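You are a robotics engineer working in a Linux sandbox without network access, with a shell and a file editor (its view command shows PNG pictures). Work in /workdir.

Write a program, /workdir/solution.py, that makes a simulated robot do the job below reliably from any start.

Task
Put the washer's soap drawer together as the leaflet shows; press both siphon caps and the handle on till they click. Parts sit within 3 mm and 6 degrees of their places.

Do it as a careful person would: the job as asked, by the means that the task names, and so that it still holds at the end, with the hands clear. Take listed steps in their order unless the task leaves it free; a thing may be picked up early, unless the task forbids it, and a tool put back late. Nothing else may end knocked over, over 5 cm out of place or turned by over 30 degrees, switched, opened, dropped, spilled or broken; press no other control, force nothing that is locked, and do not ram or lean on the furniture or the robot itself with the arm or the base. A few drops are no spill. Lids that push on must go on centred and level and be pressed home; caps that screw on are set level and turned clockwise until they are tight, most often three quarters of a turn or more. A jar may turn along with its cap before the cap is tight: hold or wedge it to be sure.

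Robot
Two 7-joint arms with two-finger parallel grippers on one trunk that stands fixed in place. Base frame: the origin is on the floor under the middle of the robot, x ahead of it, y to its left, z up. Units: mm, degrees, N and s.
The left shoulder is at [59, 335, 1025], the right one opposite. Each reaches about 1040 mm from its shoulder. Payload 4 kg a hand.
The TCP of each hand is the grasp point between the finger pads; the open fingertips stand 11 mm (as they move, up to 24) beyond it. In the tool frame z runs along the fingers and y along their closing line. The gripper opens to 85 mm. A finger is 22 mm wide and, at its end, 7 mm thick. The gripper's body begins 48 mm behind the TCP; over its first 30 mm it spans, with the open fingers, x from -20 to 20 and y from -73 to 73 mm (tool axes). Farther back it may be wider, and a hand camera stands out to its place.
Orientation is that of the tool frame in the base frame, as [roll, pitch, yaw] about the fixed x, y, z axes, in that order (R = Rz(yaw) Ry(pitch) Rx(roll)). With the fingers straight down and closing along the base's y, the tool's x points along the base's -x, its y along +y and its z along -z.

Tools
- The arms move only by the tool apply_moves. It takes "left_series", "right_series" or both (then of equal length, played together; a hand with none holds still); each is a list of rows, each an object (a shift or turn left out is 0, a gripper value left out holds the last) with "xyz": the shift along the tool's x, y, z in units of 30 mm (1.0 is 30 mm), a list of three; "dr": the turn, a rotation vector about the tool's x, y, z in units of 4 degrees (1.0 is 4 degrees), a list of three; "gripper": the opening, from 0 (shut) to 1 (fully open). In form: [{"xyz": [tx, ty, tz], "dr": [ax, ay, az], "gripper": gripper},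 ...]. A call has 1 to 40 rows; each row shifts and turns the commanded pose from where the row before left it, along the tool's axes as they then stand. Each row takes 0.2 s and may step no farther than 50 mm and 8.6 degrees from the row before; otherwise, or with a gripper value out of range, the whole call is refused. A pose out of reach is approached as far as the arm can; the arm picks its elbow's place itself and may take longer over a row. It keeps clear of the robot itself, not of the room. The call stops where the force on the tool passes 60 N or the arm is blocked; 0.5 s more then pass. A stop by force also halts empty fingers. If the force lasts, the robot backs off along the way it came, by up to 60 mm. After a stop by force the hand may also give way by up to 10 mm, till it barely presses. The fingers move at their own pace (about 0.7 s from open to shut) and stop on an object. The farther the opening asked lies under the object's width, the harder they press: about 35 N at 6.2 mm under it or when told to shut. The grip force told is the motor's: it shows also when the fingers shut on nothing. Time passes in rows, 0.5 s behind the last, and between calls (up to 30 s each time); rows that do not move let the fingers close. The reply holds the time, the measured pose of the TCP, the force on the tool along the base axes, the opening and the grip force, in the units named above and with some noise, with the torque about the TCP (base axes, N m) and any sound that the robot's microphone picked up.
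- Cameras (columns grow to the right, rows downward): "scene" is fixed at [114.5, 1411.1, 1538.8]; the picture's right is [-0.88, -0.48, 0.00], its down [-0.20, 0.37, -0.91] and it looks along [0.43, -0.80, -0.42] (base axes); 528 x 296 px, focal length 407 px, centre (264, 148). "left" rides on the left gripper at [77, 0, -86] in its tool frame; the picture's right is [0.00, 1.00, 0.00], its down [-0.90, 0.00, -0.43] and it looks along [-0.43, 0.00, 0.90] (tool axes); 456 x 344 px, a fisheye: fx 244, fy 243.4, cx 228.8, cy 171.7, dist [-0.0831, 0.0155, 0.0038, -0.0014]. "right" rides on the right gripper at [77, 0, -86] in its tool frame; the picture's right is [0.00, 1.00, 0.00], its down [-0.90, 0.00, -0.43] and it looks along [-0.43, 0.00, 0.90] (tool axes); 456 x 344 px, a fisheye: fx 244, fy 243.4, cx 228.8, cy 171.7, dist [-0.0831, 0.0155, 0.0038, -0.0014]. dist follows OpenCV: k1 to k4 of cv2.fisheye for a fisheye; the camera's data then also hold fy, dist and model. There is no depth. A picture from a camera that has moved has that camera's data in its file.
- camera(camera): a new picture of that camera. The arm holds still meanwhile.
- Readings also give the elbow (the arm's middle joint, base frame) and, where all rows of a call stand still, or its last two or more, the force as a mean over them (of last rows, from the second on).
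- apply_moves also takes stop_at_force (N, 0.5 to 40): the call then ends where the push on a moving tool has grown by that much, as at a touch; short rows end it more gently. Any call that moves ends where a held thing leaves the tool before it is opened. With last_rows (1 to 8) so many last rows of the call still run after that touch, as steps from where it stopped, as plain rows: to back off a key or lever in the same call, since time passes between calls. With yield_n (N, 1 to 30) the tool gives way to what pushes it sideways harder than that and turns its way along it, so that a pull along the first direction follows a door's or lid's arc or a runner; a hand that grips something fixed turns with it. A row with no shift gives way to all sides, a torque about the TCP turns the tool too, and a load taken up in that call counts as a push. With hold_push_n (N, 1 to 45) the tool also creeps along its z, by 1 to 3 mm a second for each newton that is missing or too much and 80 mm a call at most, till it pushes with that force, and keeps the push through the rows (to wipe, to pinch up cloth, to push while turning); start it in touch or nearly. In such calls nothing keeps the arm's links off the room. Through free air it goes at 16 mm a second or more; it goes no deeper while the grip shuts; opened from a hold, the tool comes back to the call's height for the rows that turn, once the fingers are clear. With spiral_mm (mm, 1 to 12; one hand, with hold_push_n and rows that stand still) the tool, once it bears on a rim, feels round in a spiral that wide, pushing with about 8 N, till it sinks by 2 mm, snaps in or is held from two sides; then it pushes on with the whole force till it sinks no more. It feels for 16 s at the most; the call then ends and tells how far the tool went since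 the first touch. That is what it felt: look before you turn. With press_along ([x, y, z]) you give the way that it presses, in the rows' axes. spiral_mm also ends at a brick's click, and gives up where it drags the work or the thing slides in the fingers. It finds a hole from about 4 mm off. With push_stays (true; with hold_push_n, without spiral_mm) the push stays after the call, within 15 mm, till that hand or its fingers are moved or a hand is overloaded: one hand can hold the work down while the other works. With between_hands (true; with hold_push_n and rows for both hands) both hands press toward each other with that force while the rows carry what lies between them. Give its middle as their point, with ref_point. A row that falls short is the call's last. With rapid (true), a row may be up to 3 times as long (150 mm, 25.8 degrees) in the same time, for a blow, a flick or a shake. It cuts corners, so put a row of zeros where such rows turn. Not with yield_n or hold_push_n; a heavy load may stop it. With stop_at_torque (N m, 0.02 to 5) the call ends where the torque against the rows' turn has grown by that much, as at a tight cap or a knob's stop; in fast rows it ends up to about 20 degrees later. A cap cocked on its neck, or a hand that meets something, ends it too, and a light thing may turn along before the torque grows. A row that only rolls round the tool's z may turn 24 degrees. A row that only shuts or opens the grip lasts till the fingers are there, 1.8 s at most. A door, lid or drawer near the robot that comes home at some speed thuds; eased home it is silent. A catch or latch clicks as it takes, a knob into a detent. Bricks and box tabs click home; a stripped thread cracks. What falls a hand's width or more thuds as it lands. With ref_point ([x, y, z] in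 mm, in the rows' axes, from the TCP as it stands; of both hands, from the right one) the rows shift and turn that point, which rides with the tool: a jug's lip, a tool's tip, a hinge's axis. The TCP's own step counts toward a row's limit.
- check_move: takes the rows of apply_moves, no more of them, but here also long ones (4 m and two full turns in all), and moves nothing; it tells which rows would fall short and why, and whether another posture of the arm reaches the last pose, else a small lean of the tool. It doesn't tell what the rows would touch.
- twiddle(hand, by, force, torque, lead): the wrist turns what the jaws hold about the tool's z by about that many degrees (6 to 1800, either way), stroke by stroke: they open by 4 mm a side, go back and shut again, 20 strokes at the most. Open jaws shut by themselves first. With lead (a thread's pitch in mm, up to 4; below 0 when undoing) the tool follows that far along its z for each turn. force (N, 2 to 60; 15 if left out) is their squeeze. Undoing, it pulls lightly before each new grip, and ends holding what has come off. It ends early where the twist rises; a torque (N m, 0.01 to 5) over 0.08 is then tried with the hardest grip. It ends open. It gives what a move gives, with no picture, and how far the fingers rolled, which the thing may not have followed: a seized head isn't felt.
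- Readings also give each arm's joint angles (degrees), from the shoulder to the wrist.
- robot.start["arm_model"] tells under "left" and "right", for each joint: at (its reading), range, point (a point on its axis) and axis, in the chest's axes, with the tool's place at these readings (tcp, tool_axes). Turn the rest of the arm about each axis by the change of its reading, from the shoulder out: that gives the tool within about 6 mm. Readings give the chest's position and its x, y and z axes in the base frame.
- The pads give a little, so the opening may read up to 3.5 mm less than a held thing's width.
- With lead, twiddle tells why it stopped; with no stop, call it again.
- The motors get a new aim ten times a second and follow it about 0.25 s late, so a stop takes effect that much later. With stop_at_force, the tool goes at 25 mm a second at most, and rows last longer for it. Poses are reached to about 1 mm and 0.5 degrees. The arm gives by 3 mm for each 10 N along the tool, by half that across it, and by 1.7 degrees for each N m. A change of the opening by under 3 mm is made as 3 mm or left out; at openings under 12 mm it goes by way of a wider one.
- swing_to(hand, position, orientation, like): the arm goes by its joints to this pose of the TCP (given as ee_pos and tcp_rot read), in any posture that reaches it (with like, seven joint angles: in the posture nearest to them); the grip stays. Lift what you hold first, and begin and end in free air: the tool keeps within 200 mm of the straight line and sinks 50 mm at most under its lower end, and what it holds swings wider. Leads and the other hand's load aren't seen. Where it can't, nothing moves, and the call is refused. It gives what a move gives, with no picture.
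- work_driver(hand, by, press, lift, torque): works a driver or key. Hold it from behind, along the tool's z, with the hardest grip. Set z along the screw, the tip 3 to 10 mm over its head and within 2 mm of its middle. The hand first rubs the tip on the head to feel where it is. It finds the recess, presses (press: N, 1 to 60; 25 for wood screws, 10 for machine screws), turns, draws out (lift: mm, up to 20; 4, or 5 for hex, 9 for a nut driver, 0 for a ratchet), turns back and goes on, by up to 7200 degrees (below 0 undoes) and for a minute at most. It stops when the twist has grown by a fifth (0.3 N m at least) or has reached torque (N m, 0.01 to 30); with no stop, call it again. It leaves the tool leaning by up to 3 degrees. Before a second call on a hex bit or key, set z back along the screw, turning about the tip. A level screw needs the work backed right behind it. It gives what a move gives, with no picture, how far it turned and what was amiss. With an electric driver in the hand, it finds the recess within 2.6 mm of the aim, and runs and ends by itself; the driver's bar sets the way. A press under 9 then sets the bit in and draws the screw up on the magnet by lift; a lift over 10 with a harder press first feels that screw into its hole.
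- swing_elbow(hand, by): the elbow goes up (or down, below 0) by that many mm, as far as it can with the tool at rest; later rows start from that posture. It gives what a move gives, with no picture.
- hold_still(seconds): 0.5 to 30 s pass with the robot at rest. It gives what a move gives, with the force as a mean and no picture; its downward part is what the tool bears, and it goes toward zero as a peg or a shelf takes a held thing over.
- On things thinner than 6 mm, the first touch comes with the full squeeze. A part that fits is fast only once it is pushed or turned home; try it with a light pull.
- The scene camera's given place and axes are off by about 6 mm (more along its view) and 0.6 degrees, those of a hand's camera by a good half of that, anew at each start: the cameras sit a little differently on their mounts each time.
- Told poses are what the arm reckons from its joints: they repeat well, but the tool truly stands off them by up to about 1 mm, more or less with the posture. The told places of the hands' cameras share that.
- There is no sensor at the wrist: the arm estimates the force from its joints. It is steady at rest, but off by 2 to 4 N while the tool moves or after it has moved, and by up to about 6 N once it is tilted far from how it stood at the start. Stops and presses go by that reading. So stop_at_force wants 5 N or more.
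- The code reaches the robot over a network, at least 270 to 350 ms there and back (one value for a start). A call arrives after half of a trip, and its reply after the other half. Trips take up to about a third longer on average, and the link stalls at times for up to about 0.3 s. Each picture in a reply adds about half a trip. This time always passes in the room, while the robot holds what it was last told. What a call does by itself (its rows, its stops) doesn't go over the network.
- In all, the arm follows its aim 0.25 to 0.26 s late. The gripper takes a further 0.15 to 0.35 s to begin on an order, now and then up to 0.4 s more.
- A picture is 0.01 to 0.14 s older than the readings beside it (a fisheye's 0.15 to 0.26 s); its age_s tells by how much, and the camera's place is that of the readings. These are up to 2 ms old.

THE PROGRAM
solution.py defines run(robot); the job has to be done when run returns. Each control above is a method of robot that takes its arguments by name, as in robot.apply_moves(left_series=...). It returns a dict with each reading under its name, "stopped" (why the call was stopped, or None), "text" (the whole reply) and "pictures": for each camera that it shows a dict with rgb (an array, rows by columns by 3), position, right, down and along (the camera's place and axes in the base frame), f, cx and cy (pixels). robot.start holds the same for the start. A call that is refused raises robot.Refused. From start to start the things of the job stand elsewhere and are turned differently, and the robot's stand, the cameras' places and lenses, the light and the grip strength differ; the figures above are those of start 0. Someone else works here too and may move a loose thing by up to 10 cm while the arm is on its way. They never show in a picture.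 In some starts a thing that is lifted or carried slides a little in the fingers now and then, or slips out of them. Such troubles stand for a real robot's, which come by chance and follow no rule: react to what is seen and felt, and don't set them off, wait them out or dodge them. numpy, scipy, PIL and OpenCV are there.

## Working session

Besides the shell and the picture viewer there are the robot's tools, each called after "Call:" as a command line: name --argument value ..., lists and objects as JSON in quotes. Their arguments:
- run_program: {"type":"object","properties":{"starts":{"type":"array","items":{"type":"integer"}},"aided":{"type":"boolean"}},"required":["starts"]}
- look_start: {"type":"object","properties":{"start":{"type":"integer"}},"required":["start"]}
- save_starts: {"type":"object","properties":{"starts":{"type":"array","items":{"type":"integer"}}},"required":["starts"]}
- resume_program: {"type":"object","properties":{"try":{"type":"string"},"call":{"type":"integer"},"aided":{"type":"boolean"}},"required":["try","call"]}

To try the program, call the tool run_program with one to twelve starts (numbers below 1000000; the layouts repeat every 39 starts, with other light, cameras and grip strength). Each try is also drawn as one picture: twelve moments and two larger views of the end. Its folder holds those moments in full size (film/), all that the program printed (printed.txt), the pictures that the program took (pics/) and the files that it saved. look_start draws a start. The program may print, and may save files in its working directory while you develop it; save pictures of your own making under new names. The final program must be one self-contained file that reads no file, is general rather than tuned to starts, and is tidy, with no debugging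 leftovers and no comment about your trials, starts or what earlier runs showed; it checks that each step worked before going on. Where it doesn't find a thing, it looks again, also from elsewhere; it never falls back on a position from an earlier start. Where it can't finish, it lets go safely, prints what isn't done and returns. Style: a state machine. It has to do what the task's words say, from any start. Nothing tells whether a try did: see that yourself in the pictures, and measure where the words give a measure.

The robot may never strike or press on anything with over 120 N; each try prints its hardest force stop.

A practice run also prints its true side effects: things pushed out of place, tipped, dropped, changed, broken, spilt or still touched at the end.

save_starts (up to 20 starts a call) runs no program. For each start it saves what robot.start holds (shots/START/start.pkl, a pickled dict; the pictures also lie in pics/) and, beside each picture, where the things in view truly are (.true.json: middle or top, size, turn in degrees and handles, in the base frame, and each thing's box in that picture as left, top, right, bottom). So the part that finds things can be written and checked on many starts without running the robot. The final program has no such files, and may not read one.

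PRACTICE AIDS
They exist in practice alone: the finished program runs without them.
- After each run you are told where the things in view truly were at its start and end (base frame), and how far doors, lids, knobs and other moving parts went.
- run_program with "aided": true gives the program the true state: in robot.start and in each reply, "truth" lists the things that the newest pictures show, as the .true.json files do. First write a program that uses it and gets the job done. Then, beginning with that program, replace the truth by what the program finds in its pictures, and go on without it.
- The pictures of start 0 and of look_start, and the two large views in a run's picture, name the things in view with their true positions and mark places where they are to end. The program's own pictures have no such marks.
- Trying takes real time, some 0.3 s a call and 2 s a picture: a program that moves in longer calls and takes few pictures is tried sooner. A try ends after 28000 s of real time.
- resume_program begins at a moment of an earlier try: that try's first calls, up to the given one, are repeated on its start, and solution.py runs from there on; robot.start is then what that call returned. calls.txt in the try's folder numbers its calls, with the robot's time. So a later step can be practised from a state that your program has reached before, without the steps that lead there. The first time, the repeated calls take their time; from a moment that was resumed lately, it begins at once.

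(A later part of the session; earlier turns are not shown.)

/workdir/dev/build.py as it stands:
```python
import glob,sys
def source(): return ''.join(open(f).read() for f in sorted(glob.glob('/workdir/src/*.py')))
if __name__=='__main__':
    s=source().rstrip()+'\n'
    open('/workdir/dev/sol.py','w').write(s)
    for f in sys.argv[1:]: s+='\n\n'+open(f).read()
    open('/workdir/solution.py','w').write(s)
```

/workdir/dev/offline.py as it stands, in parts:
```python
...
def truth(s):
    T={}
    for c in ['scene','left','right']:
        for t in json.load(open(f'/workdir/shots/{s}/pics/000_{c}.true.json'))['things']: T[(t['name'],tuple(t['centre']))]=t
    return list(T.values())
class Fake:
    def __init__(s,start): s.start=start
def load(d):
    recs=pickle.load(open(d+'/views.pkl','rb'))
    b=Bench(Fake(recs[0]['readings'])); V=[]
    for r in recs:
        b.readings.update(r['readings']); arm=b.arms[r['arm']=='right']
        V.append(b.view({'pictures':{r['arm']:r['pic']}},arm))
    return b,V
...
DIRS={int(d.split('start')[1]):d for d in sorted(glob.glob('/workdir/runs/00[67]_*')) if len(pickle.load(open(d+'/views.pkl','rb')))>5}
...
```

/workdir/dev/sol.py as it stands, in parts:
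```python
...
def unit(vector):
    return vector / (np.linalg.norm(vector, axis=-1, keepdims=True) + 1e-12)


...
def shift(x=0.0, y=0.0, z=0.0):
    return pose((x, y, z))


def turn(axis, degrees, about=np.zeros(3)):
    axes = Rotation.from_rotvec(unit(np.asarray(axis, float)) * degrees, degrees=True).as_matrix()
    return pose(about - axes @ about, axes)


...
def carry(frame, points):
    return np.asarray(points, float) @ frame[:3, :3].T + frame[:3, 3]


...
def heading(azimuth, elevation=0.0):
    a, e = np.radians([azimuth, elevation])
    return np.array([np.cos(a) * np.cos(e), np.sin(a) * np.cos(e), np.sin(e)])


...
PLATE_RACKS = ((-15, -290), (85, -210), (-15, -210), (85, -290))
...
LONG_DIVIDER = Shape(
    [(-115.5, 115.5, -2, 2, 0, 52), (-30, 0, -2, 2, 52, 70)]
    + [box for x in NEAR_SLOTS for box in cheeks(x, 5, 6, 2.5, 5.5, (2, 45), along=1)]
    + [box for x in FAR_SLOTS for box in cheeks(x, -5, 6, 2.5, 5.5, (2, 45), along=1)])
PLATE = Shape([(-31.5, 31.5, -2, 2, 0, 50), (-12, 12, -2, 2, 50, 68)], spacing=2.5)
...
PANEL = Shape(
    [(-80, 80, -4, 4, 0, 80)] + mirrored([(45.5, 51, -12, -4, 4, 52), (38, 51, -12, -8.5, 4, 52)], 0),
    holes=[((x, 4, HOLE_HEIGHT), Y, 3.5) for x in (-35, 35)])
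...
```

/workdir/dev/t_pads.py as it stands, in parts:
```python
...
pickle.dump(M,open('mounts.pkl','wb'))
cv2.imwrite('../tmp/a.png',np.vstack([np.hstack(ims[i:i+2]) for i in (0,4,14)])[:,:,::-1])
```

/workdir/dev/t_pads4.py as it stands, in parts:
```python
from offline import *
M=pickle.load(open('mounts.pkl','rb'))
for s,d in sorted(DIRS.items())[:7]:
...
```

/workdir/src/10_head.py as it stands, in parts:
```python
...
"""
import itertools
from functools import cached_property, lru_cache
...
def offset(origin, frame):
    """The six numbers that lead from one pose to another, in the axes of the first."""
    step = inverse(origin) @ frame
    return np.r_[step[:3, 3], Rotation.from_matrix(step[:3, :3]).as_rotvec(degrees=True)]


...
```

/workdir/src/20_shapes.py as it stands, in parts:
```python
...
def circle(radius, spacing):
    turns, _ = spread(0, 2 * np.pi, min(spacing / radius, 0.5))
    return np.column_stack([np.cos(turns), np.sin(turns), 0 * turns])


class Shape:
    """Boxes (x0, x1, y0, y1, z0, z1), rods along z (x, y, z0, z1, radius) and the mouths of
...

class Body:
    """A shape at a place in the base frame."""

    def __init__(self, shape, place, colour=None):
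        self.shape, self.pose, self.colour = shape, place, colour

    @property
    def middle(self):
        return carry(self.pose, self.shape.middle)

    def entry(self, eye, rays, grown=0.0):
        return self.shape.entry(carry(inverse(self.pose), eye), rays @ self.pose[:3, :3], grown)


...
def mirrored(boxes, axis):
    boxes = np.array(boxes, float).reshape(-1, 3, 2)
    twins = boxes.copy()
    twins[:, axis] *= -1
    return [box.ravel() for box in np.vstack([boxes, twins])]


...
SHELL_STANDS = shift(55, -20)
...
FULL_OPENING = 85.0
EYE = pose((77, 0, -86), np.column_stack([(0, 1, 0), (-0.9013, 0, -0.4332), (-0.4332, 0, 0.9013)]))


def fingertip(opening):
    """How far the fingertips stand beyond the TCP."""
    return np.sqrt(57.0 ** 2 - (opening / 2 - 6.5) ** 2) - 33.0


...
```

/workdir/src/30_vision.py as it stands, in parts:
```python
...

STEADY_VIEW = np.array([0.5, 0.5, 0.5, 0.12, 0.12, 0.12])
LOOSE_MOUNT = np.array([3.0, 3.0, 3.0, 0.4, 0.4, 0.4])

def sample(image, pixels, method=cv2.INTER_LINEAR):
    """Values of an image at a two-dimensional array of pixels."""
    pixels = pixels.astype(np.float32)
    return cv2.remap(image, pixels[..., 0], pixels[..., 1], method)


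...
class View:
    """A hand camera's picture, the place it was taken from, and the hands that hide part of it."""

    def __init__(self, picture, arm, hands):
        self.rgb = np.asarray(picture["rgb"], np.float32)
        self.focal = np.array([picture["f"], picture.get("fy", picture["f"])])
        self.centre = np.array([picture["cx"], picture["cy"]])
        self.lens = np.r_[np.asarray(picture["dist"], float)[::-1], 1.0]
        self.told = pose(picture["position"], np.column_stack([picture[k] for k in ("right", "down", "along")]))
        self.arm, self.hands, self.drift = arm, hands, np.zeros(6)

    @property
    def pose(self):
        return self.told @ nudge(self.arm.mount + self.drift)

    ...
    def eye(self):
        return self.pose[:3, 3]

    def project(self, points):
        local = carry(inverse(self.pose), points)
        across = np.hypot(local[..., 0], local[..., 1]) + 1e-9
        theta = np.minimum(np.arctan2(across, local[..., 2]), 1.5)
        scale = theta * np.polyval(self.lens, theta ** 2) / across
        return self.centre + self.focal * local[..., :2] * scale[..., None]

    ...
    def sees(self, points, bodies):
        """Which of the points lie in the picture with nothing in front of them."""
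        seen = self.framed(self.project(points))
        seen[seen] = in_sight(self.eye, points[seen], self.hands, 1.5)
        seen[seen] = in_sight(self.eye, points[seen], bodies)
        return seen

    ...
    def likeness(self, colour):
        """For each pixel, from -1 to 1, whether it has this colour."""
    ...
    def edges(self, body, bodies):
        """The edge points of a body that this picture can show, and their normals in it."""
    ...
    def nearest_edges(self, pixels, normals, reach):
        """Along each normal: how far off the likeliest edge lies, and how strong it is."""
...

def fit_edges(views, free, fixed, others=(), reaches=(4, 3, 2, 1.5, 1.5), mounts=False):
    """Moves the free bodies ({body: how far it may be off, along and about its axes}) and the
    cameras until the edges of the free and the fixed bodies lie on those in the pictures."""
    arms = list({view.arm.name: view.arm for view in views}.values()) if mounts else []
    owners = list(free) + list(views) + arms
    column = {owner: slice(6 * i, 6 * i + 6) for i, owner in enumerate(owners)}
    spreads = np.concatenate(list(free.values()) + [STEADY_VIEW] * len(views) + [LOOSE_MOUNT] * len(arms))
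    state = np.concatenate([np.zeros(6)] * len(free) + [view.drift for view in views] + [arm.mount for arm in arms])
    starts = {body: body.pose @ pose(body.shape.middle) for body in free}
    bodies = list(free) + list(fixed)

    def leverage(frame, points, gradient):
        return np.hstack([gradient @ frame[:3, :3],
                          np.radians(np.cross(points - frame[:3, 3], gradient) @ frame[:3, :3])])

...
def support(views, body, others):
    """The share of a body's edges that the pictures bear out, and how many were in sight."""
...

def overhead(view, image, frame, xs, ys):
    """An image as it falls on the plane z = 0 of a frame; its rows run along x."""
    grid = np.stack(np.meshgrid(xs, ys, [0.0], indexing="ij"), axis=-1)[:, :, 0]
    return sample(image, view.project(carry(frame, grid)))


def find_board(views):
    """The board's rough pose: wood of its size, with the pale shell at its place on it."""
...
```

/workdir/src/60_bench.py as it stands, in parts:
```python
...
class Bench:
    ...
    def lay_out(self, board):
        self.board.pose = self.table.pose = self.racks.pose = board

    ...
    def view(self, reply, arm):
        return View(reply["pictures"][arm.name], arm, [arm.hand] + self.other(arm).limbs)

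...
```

```bash
cd /workdir; python3 - <<'E'
p='/workdir/src/30_vision.py'; s=open(p).read()
s=s.replace('''    def __init__(self, picture, arm, hands):
        self.rgb = np.asarray(picture["rgb"], np.float32)
''','''    def __init__(self, picture, arm, tool, hands, steady=STEADY_VIEW):
        self.picture, self.rgb = picture, np.asarray(picture["rgb"], np.float32)
''')
s=s.replace('''        self.told = pose(picture["position"], np.column_stack([picture[k] for k in ("right", "down", "along")]))
        self.arm, self.hands, self.drift = arm, hands, np.zeros(6)
''','''        self.arm, self.told, self.hands = arm, tool @ EYE, hands
        self.drift, self.steady = np.zeros(6), steady
''')
s=s.replace("[STEADY_VIEW] * len(views)","[view.steady for view in views]")
s=s.replace("STEADY_VIEW = np.array([0.5, 0.5, 0.5, 0.12, 0.12, 0.12])","STEADY_VIEW = np.array([0.35, 0.35, 0.35, 0.08, 0.08, 0.08])")
s=s.replace("LOOSE_MOUNT = np.array([3.0, 3.0, 3.0, 0.4, 0.4, 0.4])","LOOSE_MOUNT = np.array([3.0, 3.0, 6.0, 0.4, 0.4, 0.4])")
s=s.replace('''def fit_edges(''','''def view_of_pads(views):
    """The mean of one camera's pictures, in which only its open fingers stay sharp, in the tool's frame."""
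    picture = dict(views[0].picture, rgb=np.mean([view.rgb for view in views], axis=0))
    return View(picture, views[0].arm, np.eye(4), [], STEADY_VIEW / 20)


def fit_edges(''')
open(p,'w').write(s)
p='/workdir/src/60_bench.py'; s=open(p).read()
s=s.replace("View(reply[\"pictures\"][arm.name], arm, [arm.hand]","View(reply[\"pictures\"][arm.name], arm, arm.tool, [arm.hand]")
open(p,'w').write(s)
p='/workdir/src/20_shapes.py'; s=open(p).read()
s=s.replace("(0, 1, 0), (-0.9013, 0, -0.4332), (-0.4332, 0, 0.9013)","(0, 1, 0), (-0.9, 0, -0.43589), (-0.43589, 0, 0.9)")
open(p,'w').write(s)
E
cd dev; cat > t_pads5.py <<'E'
from offline import *
from scipy.optimize import minimize
M=pickle.load(open('mounts.pkl','rb')); PV=[]; ims=[]
for s,d in sorted(DIRS.items()):
    b,V=load(d); c=[t for t in truth(s) if 'board' in t['name']][0]['centre']; T=shift(c[0],c[1],750)
    b.lay_out(T); b.shell.pose=T@SHELL_STANDS
    for a,m in zip(b.arms,M[s]): a.mount=m
    for k in range(2): fit_edges(V[2:],{b.shell:np.array([.2,.2,.001,.001,.001,.05])},[b.board],[],reaches=(4,3,2,2,1.5,1.5),mounts=True)
    M[s]=[a.mount for a in b.arms]
    for a in b.arms:
        v=view_of_pads([w for w in V if w.arm is a]); PV.append(v)
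        pads=Body(Shape(mirrored([(-11,11,42.55,50,-26.3,11.2)],1),spacing=1.5),np.eye(4))
        m=a.mount; fit_edges([v],{pads:np.array([3,3,3,.01,.01,.01])},[],reaches=(6,5,4,3,2,1.5,1.5)); print(s,a.name,m.round(1),pads.pose[:3,3].round(2),np.round(support([v],pads,[]),2))
        S=5
        im=cv2.resize((255*(v.rgb/255)**.6).astype(np.uint8),None,fx=S,fy=S,interpolation=cv2.INTER_CUBIC)
        for u in v.project(carry(pads.pose,v.edges(pads,[pads])[0])): cv2.circle(im,tuple(int(x*16) for x in (u+.5)*S-.5),16,(255,0,255),-1,shift=4)
        ims.append(np.hstack([im[200*S:300*S,85*S:160*S],im[200*S:300*S,295*S:370*S]]))
pickle.dump(M,open('mounts.pkl','wb'))
cv2.imwrite('../tmp/a.png',np.vstack([np.hstack(ims[i:i+2]) for i in (0,6)])[:,:,::-1])
E
python3 t_pads5.py
```

```text
0 left [-0.7  2.   0.7  0.2  0.1 -0.3] [ 1.82 -0.18 -1.53] [  0.38 366.  ]
0 right [ 1.5 -0.3 -1.1  0.3  0.2 -0.1] [ 0.83 -0.02 -0.73] [  0.41 366.  ]
1 left [-3.1 -0.5 -4.6  0.4  0.2 -0.5] [ 0.44  0.1  -1.2 ] [  0.52 364.  ]
1 right [-1.8  4.8 -1.4  0.1  0.2  0.1] [ 1.65  0.03 -1.84] [  0.42 366.  ]
2 left [ 0.8 -0.9 -2.1  0.1  0.1 -0. ] [ 0.58  0.48 -0.7 ] [  0.47 366.  ]
2 right [-0.9  3.7 -8.2  0.1  0.1 -0. ] [ 0.51  0.34 -1.02] [  0.46 362.  ]
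6 left [ 2.   5.5  0.2  0.6  0.3 -0.2] [ 0.46  0.75 -2.22] [  0.57 366.  ]
6 right [ 1.7  1.5 -3.1  0.3  0.1  0.2] [ 2.51  0.36 -0.86] [  0.4 365. ]
10 left [-1.9 -0.9  1.8  0.4  0.  -0.1] [ 0.12  0.18 -1.11] [  0.48 366.  ]
10 right [-0.  -0.3  2.3  0.3  0.2  0.4] [ 2.02 -0.09 -1.3 ] [  0.4 366. ]
12 left [ 1.6  1.7 -1.6  0.4 -0.2  0.4] [ 0.44 -0.15 -1.21] [  0.45 366.  ]
12 right [-2.6  5.4  7.3  0.3 -0.2 -0.6] [-0.07  0.17 -1.19] [  0.55 366.  ]
13 left [ 1.2 -0.6 -3.1  0.6 -0.4  0.1] [ 0.58  0.41 -1.3 ] [  0.45 365.  ]
13 right [-0.4  1.7 -6.8  0.6 -0.1 -0.2] [ 2.22  0.14 -1.81] [  0.43 363.  ]
17 left [ 0.4 -0.7 -0.4  0.4  0.4 -0.3] [ 0.42  0.76 -1.88] [  0.48 366.  ]
17 right [ 1.4  1.1 -9.7  0.2 -0.1 -0.3] [ 0.37  0.06 -1.97] [  0.48 362.  ]
22 left [ 0.5 -2.3  1.4  0.6  0.2 -0.2] [-0.01  0.32 -1.81] [  0.54 366.  ]
22 right [ 1.9 -3.2  9.1  0.4 -0.2 -0.1] [ 0.4   0.19 -1.24] [  0.54 366.  ]
25 left [ 2.4  0.2  9.3  0.3 -0.1  0.4] [ 0.58  0.4  -1.5 ] [  0.57 367.  ]
25 right [ 0.8  1.7 -7.9  0.5  0.4 -0.2] [ 0.15  0.07 -1.57] [  0.57 362.  ]
28 left [ 2.4 -2.7  1.   0.4  0.4  0.1] [ 0.43 -0.19 -1.44] [  0.45 365.  ]
28 right [-0.5  0.7 -0.2  0.6 -0.   0.3] [ 0.34  0.04 -1.98] [  0.46 366.  ]
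```

View /workdir/tmp/a.png

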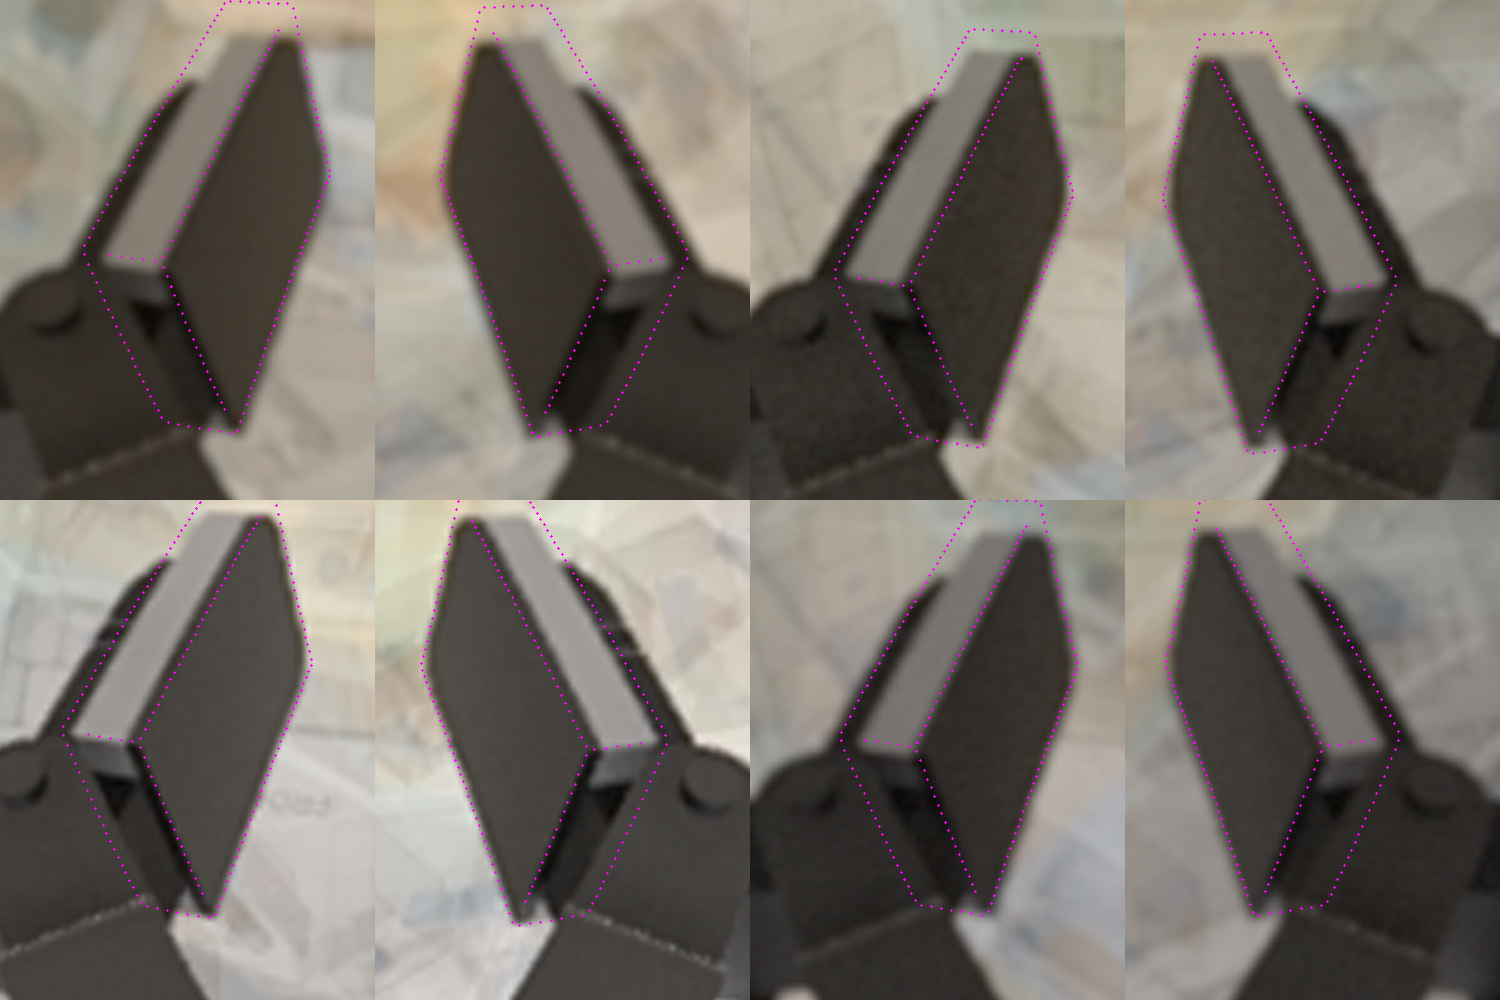

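```bash
cd /workdir; sed -i 's/(0, 1, 0), (-0.9, 0, -0.43589), (-0.43589, 0, 0.9)\]/Y, heading(180, -25.5), heading(180, 64.5)]/' src/20_shapes.py; grep -n "^EYE" src/20_shapes.py; cd dev; cat > t_pads6.py <<'E'
from offline import *
M=pickle.load(open('mounts.pkl','rb')); PV=[]; ims=[]
for s,d in sorted(DIRS.items()):
    b,V=load(d); c=[t for t in truth(s) if 'board' in t['name']][0]['centre']; T=shift(c[0],c[1],750)
    b.lay_out(T); b.shell.pose=T@SHELL_STANDS
    for a,m in zip(b.arms,M[s]): a.mount=m-[0,0,0,.34,0,0]
    for k in range(2): fit_edges(V[2:],{b.shell:np.array([.2,.2,.001,.001,.001,.05])},[b.board],[],reaches=(3,2,2,1.5,1.5),mounts=True)
    for a in b.arms: PV.append(view_of_pads([w for w in V if w.arm is a]))
# segments as functions of the dims: x0,x1,yin_tip,yin_back,yout,z0,z1
def segs(p):
    x0,x1,yt,yb,t,z0,z1=p; out=[]
    for g in(1,-1):
        out+=[((x0,g*yt,z1),(x1,g*yt,z1)),((x0,g*yb,z0),(x0,g*yt,z1)),((x1,g*yb,z0),(x1,g*yt,z1)),((x1,g*yt,z1),(x1,g*(yt+t),z1)),((x1,g*yb,z0),(x1,g*(yb+t),z0)),((x1,g*(yb+t),z0),(x1,g*(yt+t),z1))]
    out=np.array(out); u=np.linspace(.2,.8,8)[None,:,None]
    return (out[:,:1]*(1-u)+out[:,1:]*u).reshape(-1,3),unit(out[:,1]-out[:,0]).repeat(8,0)
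p=np.array([-11,11,42.5,42.5,6.5,-26.5,8.5])
for it,reach in enumerate((5,4,3,3,2,2)):
    A=[];r=[]
    for v in PV:
        P,W=segs(p); px=v.project(P); n=unit(v.project(P+W*.5)-px)[:,::-1]*(-1,1); d,st=v.nearest_edges(px,n,reach)
        J=np.array([((v.project(segs(p+np.eye(7)[k]*.1)[0])-px)*n).sum(1)/.1 for k in range(7)]).T; w=(st>4)
        A.append(J*w[:,None]); r.append(d*w)
    R=np.array(r); p=p+np.linalg.solve(np.vstack(A).T@np.vstack(A)+np.eye(7)*1,np.vstack(A).T@np.hstack(r)); print(p.round(2),R.std().round(2))
print(R.reshape(len(PV),12,8).mean(2).mean(0).round(2));print(R.reshape(len(PV),12,8).mean(2).std(0).round(2))
E
python3 t_pads6.py
```

```text
214:EYE = pose((77, 0, -86), np.column_stack([Y, heading(180, -25.5), heading(180, 64.5)]))
[-14.     9.82  42.88  45.48   6.01 -26.34   8.83] 1.88
[-14.56   9.49  43.1   45.83   6.02 -26.13   9.29] 1.24
[-14.72   9.36  43.18  45.89   5.96 -26.01   9.47] 1.21
[-14.9    9.21  43.27  45.97   5.97 -25.88   9.67] 1.2
[-15.12   8.96  43.3   46.16   6.03 -25.73   9.92] 1.08
[-15.01   8.97  43.24  46.15   6.05 -25.75   9.88] 1.06
[-0.62  0.34  0.9   0.62 -0.01  0.28  1.19  0.2  -0.63 -0.74 -0.02  0.27]
[0.53 0.46 0.2  0.72 0.82 0.45 0.46 0.44 0.3  0.8  0.91 0.42]
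```

```bash
cd /workdir/dev; python3 - <<'E'
s=open('t_pads6.py').read()
s=s[:s.index('# segments')]+'''
pickle.dump([(v.picture,v.arm.mount) for v in PV],open('pv.pkl','wb'))
'''
exec(s)
E
cat > t_pads7.py <<'E'
from offline import *
class A: pass
PV=[]
for pic,m in pickle.load(open('pv.pkl','rb')):
    a=A(); a.mount=m; PV.append(View(pic,a,np.eye(4),[]))
def segs(p):
    x0,x1,yt,tilt,s,t,z0,z1=p; out=[]; yb=yt+tilt
    for g in(1,-1):
        out+=[((x0,g*yt,z1),(x1,g*yt,z1)),((x0,g*yb,z0),(x0,g*yt,z1)),((x1,g*(yb+s),z0),(x1,g*(yt+s),z1)),((x1,g*yt,z1),(x1,g*(yt+t),z1)),((x1,g*(yb+s),z0),(x1,g*(yb+t),z0)),((x1,g*(yb+t),z0),(x1,g*(yt+t),z1))]
    out=np.array(out); u=np.linspace(.15,.85,8)[None,:,None]
    return (out[:,:1]*(1-u)+out[:,1:]*u).reshape(-1,3),unit(out[:,1]-out[:,0]).repeat(8,0)
p=np.array([-11,11,42.5,0,1.3,7.5,-27.5,8.5])
for it,reach in enumerate((4,4,3,3,2,2,2)):
    A=[];r=[]
    for v in PV:
        P,W=segs(p); px=v.project(P); n=unit(v.project(P+W*.5)-px)[:,::-1]*(-1,1); d,st=v.nearest_edges(px,n,reach)
        J=np.array([((v.project(segs(p+np.eye(8)[k]*.1)[0])-px)*n).sum(1)/.1 for k in range(8)]).T; w=(st>4)
        A.append(J*w[:,None]); r.append(d*w)
    R=np.array(r); p=p+np.linalg.solve(np.vstack(A).T@np.vstack(A)+np.eye(8)*1,np.vstack(A).T@np.hstack(r)); print(p.round(2),R.std().round(2))
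print(R.reshape(len(PV),12,8).mean(2).mean(0).round(2));print(R.reshape(len(PV),12,8).mean(2).std(0).round(2))
ims=[]
for v in PV[:4]:
        S=5
        im=cv2.resize((255*(v.rgb/255)**.6).astype(np.uint8),None,fx=S,fy=S,interpolation=cv2.INTER_CUBIC)
        for u in v.project(segs(p)[0]): cv2.circle(im,tuple(int(x*16) for x in (u+.5)*S-.5),20,(255,0,255),-1,shift=4)
        ims.append(np.hstack([im[200*S:300*S,85*S:160*S],im[200*S:300*S,295*S:370*S]]))
cv2.imwrite('../tmp/a.png',np.vstack([np.hstack(ims[i:i+2]) for i in (0,2)])[:,:,::-1])
E
python3 t_pads7.py
```

```text
[ -9.73   9.55  42.13   0.     2.89   8.57 -26.17   8.59] 1.4
[-10.18   8.92  42.45  -0.18   3.09   8.62 -25.6    9.39] 0.82
[-10.51   8.74  42.55  -0.08   3.05   8.53 -25.44   9.64] 0.77
[-10.62   8.66  42.61  -0.08   3.05   8.53 -25.36   9.76] 0.77
[-10.94   8.44  42.74  -0.02   3.04   8.51 -25.25  10.05] 0.71
[-11.04   8.37  42.78  -0.02   3.03   8.51 -25.19  10.16] 0.71
[-11.06   8.35  42.8   -0.03   3.04   8.53 -25.17  10.18] 0.71
[ 0.28  0.38  0.38 -0.03 -0.04  0.37  0.31  0.36  0.38 -0.05 -0.    0.34]
[0.54 0.56 0.66 0.65 0.85 0.56 0.47 0.58 0.44 0.79 0.94 0.5 ]
```

View /workdir/tmp/a.png

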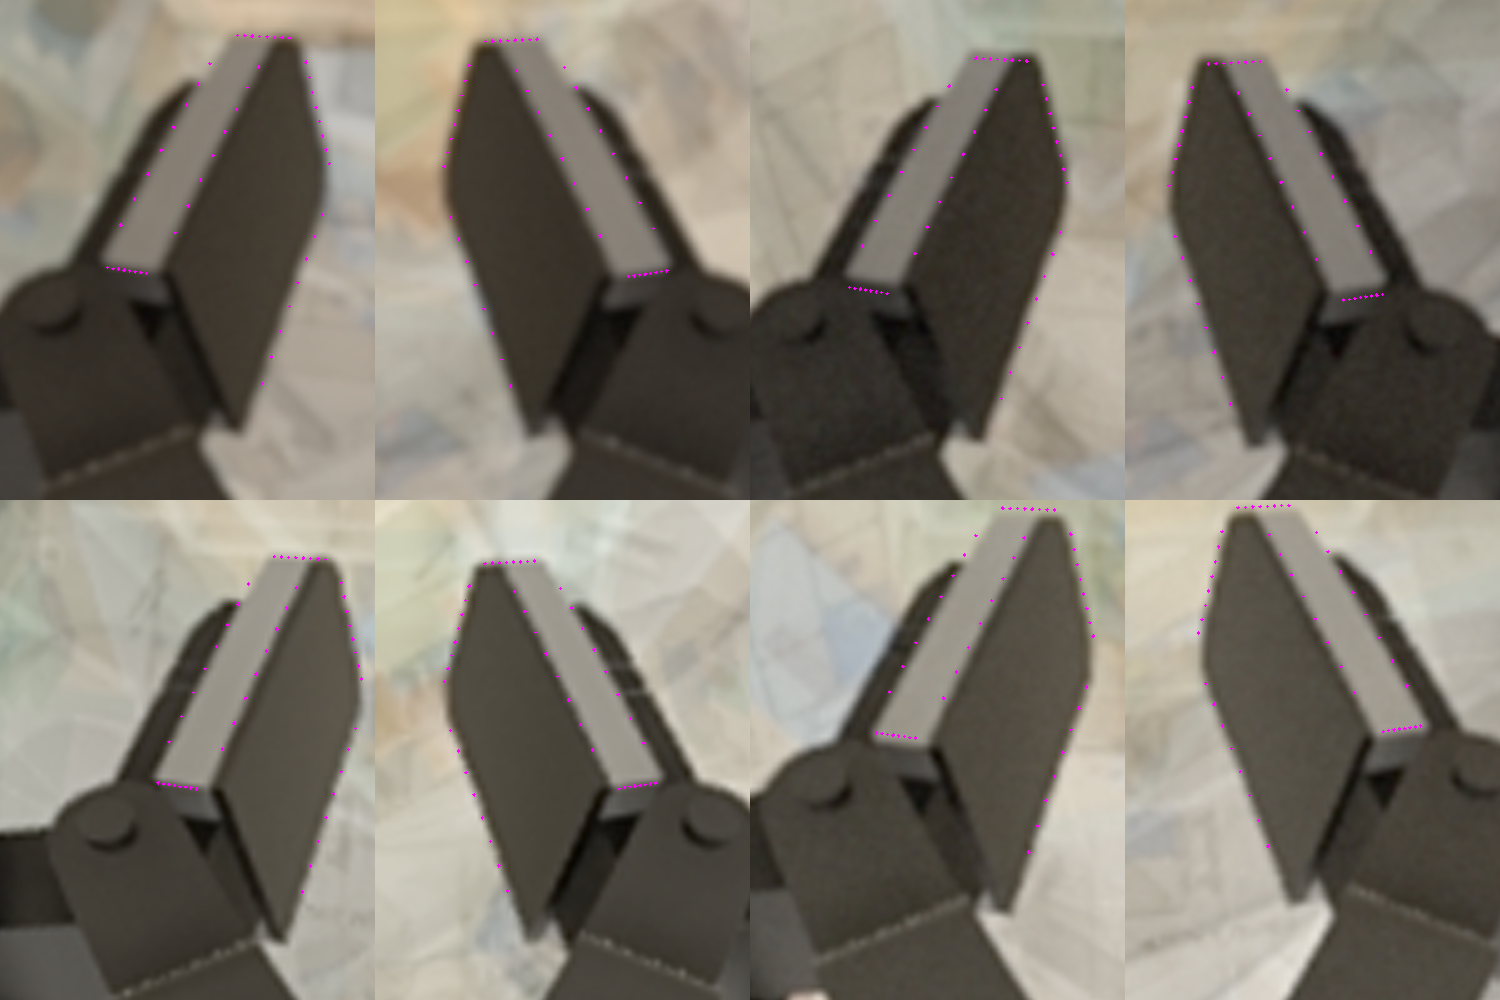

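```bash
cd /workdir; python3 - <<'E'
p='/workdir/src/20_shapes.py'; s=open(p).read()
s=s.replace('''class Body:''','''class Lines:
    """Straight edges (x0, x1, y0, y1, z0, z1) that hide nothing."""

    def __init__(self, spans):
        ends = np.array(spans, float).reshape(-1, 1, 3, 2)
        self.points = (ends[..., 0] + (ends[..., 1] - ends[..., 0]) * np.linspace(0.15, 0.85, 12)[:, None]).reshape(-1, 3)
        self.ways = unit(ends[:, 0, :, 1] - ends[:, 0, :, 0]).repeat(12, axis=0)

    def entry(self, eye, rays, grown=0.0):
        return np.full(len(rays), np.inf)

    def edges(self, eye):
        return self.points, self.ways, np.ones(len(self.points), bool)


class Body:''')
s=s.replace('''def fingertip(opening):''','''OPEN_PADS = Lines(mirrored([(-11.1, 8.4, 42.7, 42.7, 10.2, 10.2), (-11.1, -11.1, 42.7, 42.7, -25, 10.2),
                            (8.4, 8.4, 42.8, 51.3, 10.2, 10.2), (8.4, 8.4, 45.9, 45.9, -25, 10.2)], 1))


def fingertip(opening):''').replace("64.5)]))\n\n\nOPEN_PADS","64.5)]))\nOPEN_PADS")
open(p,'w').write(s)
p='/workdir/src/30_vision.py'; s=open(p).read()
old=s[s.index("def view_of_pads"):s.index("def fit_edges(")]
s=s.replace(old,'''def view_of_pads(views):
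    """The mean of one camera's pictures, in which only its open fingers stay sharp, in the tool's frame."""
    picture = dict(views[0].picture, rgb=np.mean([view.rgb for view in views], axis=0))
    return View(picture, views[0].arm, np.eye(4), [], STEADY_VIEW / 20)


def silhouette(view, colour):
    """A view in which the only edges are the borders of one colour."""
    twin = copy.copy(view)
    twin.rgb = np.repeat(cv2.GaussianBlur(view.likeness(colour), (0, 0), 1.0)[..., None] * 60, 3, axis=2)
    return twin


''')
open(p,'w').write(s)
p='/workdir/src/10_head.py'; s=open(p).read()
s=s.replace("import itertools","import copy\nimport itertools")
open(p,'w').write(s)
E
cd dev; cat > t_cal.py <<'E'
from offline import *
M=pickle.load(open('mounts.pkl','rb'))
for s,d in sorted(DIRS.items()):
    b,V=load(d); c=[t for t in truth(s) if 'board' in t['name']][0]['centre']; T=shift(c[0],c[1],750)
    t=time.time(); pads=Body(OPEN_PADS,np.eye(4)); P=[view_of_pads([v for v in V if v.arm is a]) for a in b.arms]
    fit_edges([silhouette(v,'black') for v in P],{},[pads],reaches=(16,12,8,6),mounts=True); m0=[a.mount for a in b.arms]
    fit_edges(P,{},[pads],reaches=(4,3,2,1.5),mounts=True); m1=[a.mount for a in b.arms]
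    B=find_board(V[:2]); b.lay_out(B); b.shell.pose=B@SHELL_STANDS
    fit_edges([silhouette(v,'wood') for v in V],{b.board:np.array([15,15,15,.01,.01,3])},[],[b.shell],reaches=(24,18,12,8,6,4)); B1=b.board.pose
    b.shell.pose=B1@SHELL_STANDS
    fit_edges(V[2:]+P,{b.board:np.array([3,3,3,.01,.01,1]),b.shell:np.array([3,3,3,.01,.01,1])},[pads],[],reaches=(6,5,4,3,2,2,1.5,1.5),mounts=True)
    print(s,offset(T,B)[[0,1,2,5]].round(1),offset(T,B1)[[0,1,2,5]].round(1),offset(T,b.board.pose)[[0,1,2,5]].round(1),offset(T@SHELL_STANDS,b.shell.pose)[[0,1,2,5]].round(1),np.round(support(V[2:],b.shell,[])[0],2),np.round(support(P,pads,[])[0],2),round(time.time()-t,1))
    print('      ',[(x-m)[:3].round(1) for mm in (m0,m1,[a.mount for a in b.arms]) for x,m in zip(mm,M[s])])
E
python3 t_cal.py
```

```text
0 [-4.  0.  0.  0.] [0.4 1.  0.4 0.1] [0.1 0.6 0.2 0. ] [0.1 0.5 0.6 0. ] 0.78 0.99 4.8
       [array([ 1. , -1. ,  2.6]), array([0.3, 0.1, 1. ]), array([ 0.3,  0.1, -0.1]), array([ 0.2,  0.5, -0.4]), array([ 0. ,  0.1, -0.6]), array([-0. ,  0.8, -0.3])]
1 [  4.  -2. -20.   0.] [-0.4 -0.2 -2.3 -0.1] [-0.4 -0.3 -0.7 -0.1] [-0.4 -0.4 -0.5 -0.1] 0.81 1.0 4.6
       [array([ 0.2, -0.9,  1.8]), array([-0.5, -1.2,  2. ]), array([ 0.4, -0. ,  0.1]), array([ 0.1, -0.5,  0.3]), array([-0. , -0.1,  0.3]), array([ 0. , -0.6,  0.3])]
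2 [  4.  -2. -10.   0.] [ 0.6  0.3 -5.2 -0.1] [-0.3 -2.4 -2.7 -0.1] [-0.6 -0.7 -1.6 -0. ] 0.68 0.62 4.3
       [array([-2.4,  1.4,  7.1]), array([ 3.2, -0.9, 11.4]), array([-3.1,  1.5,  6.2]), array([2.7, 0.8, 7. ]), array([-1.3,  0.7,  2.5]), array([0.3, 0.1, 2.3])]
6 [0. 0. 0. 0.] [ 0.1 -0.3 -2.2 -0.1] [-0.1 -2.9 -0.9  0.1] [ 0.1 -0.4 -0.2  0.1] 0.76 0.91 4.4
       [array([-0.3, -1.5,  2.7]), array([-0.2,  0.7,  0.8]), array([-0.4, -0.9,  1.2]), array([-0.5,  0.8, -0.2]), array([-0.9, -0.1,  0.6]), array([-0.3,  0.6, -0. ])]
10 [  2.  -2. -10.   0.] [ 0.3 -0.  -3.2  0. ] [-0.1 -0.9 -0.5 -0. ] [-0.1 -0.3 -0.2 -0.1] 0.79 1.0 4.7
       [array([-0.1, -1.2,  1.3]), array([-0.2, -1.4,  1.6]), array([-0.4, -0.3, -0.1]), array([ 0.5,  0.1, -0.1]), array([-0.2, -0.3,  0.1]), array([0.1, 0. , 0.1])]
12 [  2.  -6. -10.   0.] [ 0.7  0.4 -1.7  0. ] [ 0.2  1.2 -0.2 -0. ] [0.2 0.7 0.2 0. ] 0.81 1.0 4.3
       [array([-0.2, -0.4,  1.3]), array([-0.3, -0.4,  1. ]), array([-0.2, -0.3,  0.1]), array([-0.3, -0.2, -0. ]), array([ 0.1,  0.1, -0.1]), array([-0.2, -0. ,  0. ])]
13 [ 0. -4.  0.  0.] [ 0.1 -0.2  0.4  0.1] [ 0.  -2.1 -0.6 -0. ] [-0.  -0.2 -0.1 -0. ] 0.81 0.95 4.2
       [array([-0.5, -1.8,  3.4]), array([ 0. , -0.6,  1.8]), array([-1.1, -0.3,  0.2]), array([-0.4, -0.7,  0.4]), array([-0.4,  0.2,  0.1]), array([-0. ,  0. ,  0.3])]
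17 [-2. -2.  0.  0.] [-1.2 -0.2 -0.9 -0.1] [-1.1 -1.4 -1.   0. ] [-0.9 -0.6 -0.9  0. ] 0.81 1.0 4.6
       [array([ 0.5, -1. ,  2.6]), array([ 0.2, -1.6,  3.8]), array([-0.1, -0.2,  0.7]), array([-0.4, -0.4,  0.6]), array([-0.8, -0.2,  0.7]), array([ 0.1, -0.6,  0.6])]
22 [ 2. -2.  0.  0.] [ 1.3 -1.1 -0.9 -0.1] [-0.2 -2.  -0.5  0. ] [-0.1 -0.3 -0.4 -0. ] 0.83 1.0 4.6
       [array([-1.7,  0.6,  6.6]), array([-1. ,  0.2, -0.7]), array([-2.4,  0.3,  7. ]), array([-0.6,  0.1,  0. ]), array([-0.3, -0.6,  0.4]), array([-0.2,  0.2,  0.1])]
25 [0. 2. 0. 0.] [ 0.3  0.   0.8 -0.1] [ 0.1 -0.4 -0.4 -0. ] [ 0.2 -0.2 -0.4 -0. ] 0.82 1.0 4.3
       [array([-0.8, -0.4,  2.3]), array([ 0.7, -2. ,  4.5]), array([-0.7,  0.3,  0.5]), array([ 0.9, -0.8,  0.4]), array([-0.3,  0.2,  0.5]), array([-0. , -0.3,  0.2])]
28 [ 0. -4.  0.  0.] [-0.5 -0.5 -1.4 -0. ] [-0.5 -1.7 -0.4 -0.1] [-0.4 -0.9 -0.6 -0.1] 0.81 1.0 4.5
       [array([ 1. , -0.9,  2.3]), array([-0.5, -1.3,  2.5]), array([ 0.7, -0.2,  0.2]), array([-0.3, -0.7,  0.8]), array([ 0.3, -0.2,  0.4]), array([ 0.1, -0.5,  0.5])]
```

```bash
cd /workdir; python3 - <<'E'
p='/workdir/src/30_vision.py'; s=open(p).read()
s=s.replace('''def overhead(''','''def find_mount(view, pads):
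    """Sets where a camera sits on its hand, by its picture of the finger pads."""
    tries = []
    for guess in itertools.product((-4, 0, 4), (-5, 0, 5), (-12, -6, 0, 6, 12)):
        view.arm.mount = np.r_[guess, 0.0, 0.0, 0.0]
        fit_edges([view], {}, [pads], reaches=(6, 4, 2), mounts=True)
        tries.append((support([view], pads, [])[0], view.arm.mount))
    view.arm.mount = max(tries, key=lambda found: found[0])[1]


def overhead(''')
open(p,'w').write(s)
E
cd dev; cat > t_cal.py <<'E'
from offline import *
M=pickle.load(open('mounts.pkl','rb'))
for s,d in sorted(DIRS.items()):
    b,V=load(d); c=[t for t in truth(s) if 'board' in t['name']][0]['centre']; T=shift(c[0],c[1],750)
    t=time.time(); pads=Body(OPEN_PADS,np.eye(4)); P=[view_of_pads([v for v in V if v.arm is a]) for a in b.arms]
    for v in P: find_mount(v,pads)
    m1=[a.mount for a in b.arms]
    B=find_board(V[:2]); b.lay_out(B); b.shell.pose=B@SHELL_STANDS
    fit_edges([silhouette(v,'wood') for v in V],{b.board:np.array([15,15,15,.01,.01,3])},[],[b.shell],reaches=(24,18,12,8,6,4)); B1=b.board.pose
    b.shell.pose=B1@SHELL_STANDS
    fit_edges(V[2:]+P,{b.shell:np.array([3,3,3,.01,.01,1])},[pads],[],reaches=(6,5,4,3,2,2,1.5,1.5),mounts=True)
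    print(s,offset(T,B1)[[0,1,2,5]].round(1),offset(T@SHELL_STANDS,b.shell.pose)[[0,1,2,5]].round(1),np.round(support(V[2:],b.shell,[])[0],2),np.round(support(P,pads,[])[0],2),round(time.time()-t,1),*[(x-m)[:3].round(1) for mm in (m1,[a.mount for a in b.arms]) for x,m in zip(mm,M[s])])
E
python3 t_cal.py
```

```text
0 [0.4 1.  0.5 0.1] [0.1 0.4 0.  0. ] 0.78 0.98 4.4 [ 0.2 -0.  -0.1] [ 0.3  0.4 -0.5] [0.1 0.1 0. ] [ 0.   0.3 -0.2]
1 [-0.4 -0.2 -2.3 -0.2] [-0.5 -0.7 -1.  -0.1] 0.81 0.98 4.4 [ 0.2 -0.1  0.1] [ 0.3 -0.6  0.4] [ 0.1 -0.   0.8] [ 0.  -1.1  0.5]
2 [ 0.1  0.3  0.4 -0. ] [-0.2 -0.2  0.4 -0. ] 0.8 1.0 4.6 [-0.5  0.5 -0.4] [-0.5  0.1 -0.3] [-0.5  0.4 -0.1] [-0.4  0.1 -0.2]
6 [ 0.2 -0.3 -2.2 -0.1] [ 0.  -0.3 -0.3  0.1] 0.77 0.92 4.6 [-0.4 -0.8  1.2] [-0.2  0.7 -0.2] [-0.9  0.   0.8] [-0.4  0.2 -0.1]
10 [ 0.3  0.  -3.2  0. ] [-0.1 -0.  -0.2 -0.1] 0.79 0.97 4.4 [-0.4 -0.3 -0.1] [ 0.3  0.  -0.1] [ 0.1 -0.3  0.2] [0.3 0.  0.2]
12 [ 0.7  0.5 -1.6  0. ] [0.3 0.8 0.2 0. ] 0.81 1.0 4.5 [-0.1 -0.4  0.1] [-0.4 -0.2 -0. ] [ 0.1  0.2 -0. ] [-0.3  0.   0. ]
13 [ 0.1 -0.3  0.4  0.1] [-0.  -0.  -0.2 -0.1] 0.81 0.96 4.4 [-1.1 -0.3  0.2] [-0.3 -0.8  0.5] [-0.4  0.3  0.3] [-0.   0.1  0.3]
17 [-1.2 -0.2 -0.9 -0.1] [-1.  -0.4 -1.1  0. ] 0.82 1.0 3.9 [-0.1 -0.2  0.7] [-0.3 -0.5  0.6] [-0.8 -0.1  1. ] [ 0.  -0.8  0.7]
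22 [-0.2  0.1  2.3 -0.1] [-0.  -0.2 -0.4 -0.1] 0.83 1.0 3.7 [ 0.2 -0.8  0.5] [-0.6  0.1  0. ] [-0.3 -0.5  0.4] [-0.2  0.2  0.2]
25 [ 0.3  0.   0.8 -0.1] [ 0.2 -0.1 -0.5 -0. ] 0.81 1.0 4.3 [-0.7  0.3  0.5] [ 0.9 -0.8  0.4] [-0.2  0.3  0.7] [-0.1 -0.4  0.3]
28 [-0.5 -0.5 -1.5 -0. ] [-0.3 -0.7 -0.6 -0.1] 0.81 0.97 4.7 [ 0.6 -0.2  0.2] [-0.4 -0.8  0.8] [ 0.4 -0.1  0.6] [ 0.  -0.4  0.5]
```

```bash
cd /workdir/dev; cat > t_col.py <<'E'
from offline import *
from collections import defaultdict
CAL={}; S=defaultdict(list)
for s,d in sorted(DIRS.items()):
    b,V=load(d); TT=truth(s); c=[t for t in TT if 'board' in t['name']][0]['centre']; T=shift(c[0],c[1],750)
    pads=Body(OPEN_PADS,np.eye(4)); P=[view_of_pads([v for v in V if v.arm is a]) for a in b.arms]
    for v in P: find_mount(v,pads)
    b.lay_out(T); b.shell.pose=T@SHELL_STANDS
    fit_edges(V[2:]+P,{b.shell:np.array([3,3,3,.01,.01,1])},[pads],[],reaches=(6,5,4,3,2,2,1.5,1.5),mounts=True)
    CAL[s]=([a.mount for a in b.arms],b.shell.pose,[v.drift for v in V])
    floor=carry(b.shell.pose,list(itertools.product(np.linspace(-50,50,9),np.linspace(-100,100,15),[4.2])))
    W={}
    for v in V:
        p=floor[v.sees(floor,[b.shell])]
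        if len(p)>30: W.setdefault(v.arm.name,[]).append(np.median(sample(v.rgb,v.project(p)[None])[0],0))
    print(s,{k:(np.median(w,0).round(),np.round(np.mean(w,1))) for k,w in W.items()})
    known=[b.shell,b.racks,Body(LONG_DIVIDER,T@shift(-100,-20)@turn(Z,90)),Body(PANEL,T@shift(50,304))]+[Body(PLATE,T@shift(x,y)) for x,y in PLATE_RACKS]
    pts={'green':[(-15+x,-290+y,z) for x in(-20,0,20) for y in(-2.2,2.2) for z in(25,40)],'orange':[(85+x,-290+y,z) for x in(-20,0,20) for y in(-2.2,2.2) for z in(25,40)],'black':[(-15+x,-210+y,z) for x in(-5,5) for y in(-2.2,2.2) for z in(55,62)],
     'long':[(-100+x,y,z) for x in(-2.2,2.2) for y in(-90,-35,60) for z in(25,40)],'panel':[(x,304+y,z) for x in(30,50,70) for y in(-4.2,4.2) for z in(25,65)],
     'table':[(x,y,-9.8) for x in(-120,-50,50,170,220) for y in(-365,365)],'wood':[(x,y,.2) for x in(-130,-50,0,35,125) for y in(-320,-250,-170,130,160,260)],'rack':[(60,210,10.2),(50,210,10.2),(70,210,10.2)]}
    pts={k:carry(T,p) for k,p in pts.items()}
    for t in TT:
        c=np.array(t['centre'])
        if 'cap' in t['name']: pts['cap'+str(c[0])]=np.array([c+[0,0,3]])
        if 'cover' in t['name']: pts['cover']=np.array([c+[0,0,0]])
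        if 'handle' in t['name'] and t['tilt']==90:
            h=heading(t['yaw']); n=np.cross(Z,h); pts['handle']=np.array([c+h*u-n*11.5 for u in(-30,0,30)])
    for v in V[2:]:
        w=np.median(W[v.arm.name],0)
        for k,p in pts.items():
            p=p[v.sees(p,known)&(np.linalg.norm(p-v.eye,axis=1)<400)]
            if len(p):
                rgb=sample(cv2.GaussianBlur(v.rgb,(0,0),.6),v.project(p)[None])[0]/w; l=rgb.mean(1); r,g,bl=(rgb/(3*l[:,None]+.06)).T
                S[k[:3]]+=list(np.c_[l,r-bl,g-(r+bl)/2,r-g])
pickle.dump(CAL,open('cal.pkl','wb'))
for k,a in S.items():
    print(k,len(a),*[n+str(np.percentile(np.array(a)[:,i],[3,15,50,85,97]).round(2)) for i,n in enumerate(('L','r-b','gr','r-g'))])
E
python3 t_col.py
```

```text
0 {'left': (array([232., 222., 210.], dtype=float32), array([246., 220., 235., 221., 198.], dtype=float32)), 'right': (array([212., 207., 202.], dtype=float32), array([210., 207., 216., 194., 190.], dtype=float32))}
1 {'left': (array([226., 226., 222.], dtype=float32), array([239., 225., 234., 212., 220.], dtype=float32)), 'right': (array([238., 235., 228.], dtype=float32), array([248., 237., 215., 231.], dtype=float32))}
2 {'left': (array([244., 230., 217.], dtype=float32), array([221., 231., 243., 231., 208.], dtype=float32)), 'right': (array([254., 252., 244.], dtype=float32), array([250., 230., 254., 243., 251.], dtype=float32))}
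6 {'left': (array([254., 254., 254.], dtype=float32), array([254., 255., 248., 254.], dtype=float32)), 'right': (array([185., 182., 180.], dtype=float32), array([182., 188., 193., 176., 179.], dtype=float32))}
10 {'left': (array([219., 219., 217.], dtype=float32), array([226., 246., 215., 218., 201.], dtype=float32)), 'right': (array([254., 252., 246.], dtype=float32), array([254., 249., 253., 239., 251.], dtype=float32))}
12 {'left': (array([222., 219., 211.], dtype=float32), array([227., 197., 217., 222., 210.], dtype=float32)), 'right': (array([215., 208., 201.], dtype=float32), array([232., 217., 196., 208., 198.], dtype=float32))}
13 {'left': (array([203., 195., 187.], dtype=float32), array([218., 212., 195., 181., 191.], dtype=float32)), 'right': (array([235., 230., 220.], dtype=float32), array([248., 230., 222., 227., 231., 222.], dtype=float32))}
17 {'left': (array([193., 190., 190.], dtype=float32), array([191., 196., 207., 184., 180.], dtype=float32)), 'right': (array([205., 206., 199.], dtype=float32), array([228., 226., 203., 201., 188.], dtype=float32))}
22 {'left': (array([218., 208., 196.], dtype=float32), array([220., 221., 207., 186., 198.], dtype=float32)), 'right': (array([225., 216., 200.], dtype=float32), array([205., 215., 223., 207., 214.], dtype=float32))}
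25 {'left': (array([231., 221., 211.], dtype=float32), array([249., 221., 235., 220., 220.], dtype=float32)), 'right': (array([229., 224., 207.], dtype=float32), array([227., 220., 221., 192., 196.], dtype=float32))}
28 {'left': (array([217., 214., 207.], dtype=float32), array([237., 213., 196., 215., 205.], dtype=float32)), 'right': (array([223., 220., 215.], dtype=float32), array([232., 224., 219., 185., 195.], dtype=float32))}
gre 284 L[0.18 0.23 0.29 0.35 0.43] r-b[0.01 0.02 0.04 0.08 0.12] gr[0.12 0.17 0.2  0.22 0.23] r-g[-0.22 -0.2  -0.18 -0.13 -0.05]
ora 300 L[0.25 0.32 0.38 0.44 0.51] r-b[0.41 0.48 0.53 0.55 0.57] gr[-0.06 -0.05 -0.04 -0.03 -0.01] r-g[0.21 0.27 0.31 0.32 0.34]
bla 311 L[0.05 0.06 0.09 0.16 0.19] r-b[0.09 0.12 0.17 0.21 0.24] gr[-0.03 -0.02 -0.    0.01  0.02] r-g[0.04 0.06 0.09 0.11 0.13]
lon 239 L[0.28 0.33 0.39 0.47 0.55] r-b[0.03 0.04 0.06 0.08 0.11] gr[-0.01 -0.    0.    0.01  0.01] r-g[0.01 0.02 0.02 0.04 0.05]
tab 174 L[0.43 0.52 0.69 0.76 0.82] r-b[-0.02 -0.01 -0.01  0.    0.01] gr[0.02 0.03 0.04 0.05 0.05] r-g[-0.06 -0.05 -0.04 -0.03 -0.02]
woo 1203 L[0.37 0.5  0.67 0.77 0.84] r-b[-0.29  0.14  0.18  0.22  0.25] gr[-0.02  0.01  0.02  0.03  0.03] r-g[-0.12  0.05  0.07  0.1   0.12]
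cap 75 L[0.4  0.45 0.56 0.65 0.73] r-b[-0.38 -0.34 -0.3  -0.25 -0.21] gr[-0.04 -0.04 -0.03 -0.01 -0.  ] r-g[-0.16 -0.14 -0.13 -0.11 -0.1 ]
rac 193 L[0.22 0.45 0.54 0.62 0.67] r-b[0.17 0.2  0.22 0.24 0.26] gr[-0.01 -0.    0.    0.01  0.02] r-g[0.08 0.09 0.11 0.12 0.13]
pan 201 L[0.6  0.68 0.76 0.84 0.91] r-b[0.02 0.03 0.04 0.05 0.07] gr[-0.    0.    0.    0.01  0.01] r-g[0.   0.01 0.02 0.02 0.03]
cov 39 L[0.28 0.36 0.46 0.64 0.76] r-b[-0.41 -0.39 -0.35 -0.29 -0.16] gr[-0.06 -0.05 -0.03 -0.02 -0.  ] r-g[-0.17 -0.15 -0.14 -0.12 -0.06]
han 70 L[0.25 0.46 0.72 0.9  0.98] r-b[-0.01 -0.01 -0.    0.09  0.22] gr[-0. -0.  0.  0.  0.] r-g[-0.01 -0.01 -0.    0.04  0.11]
```

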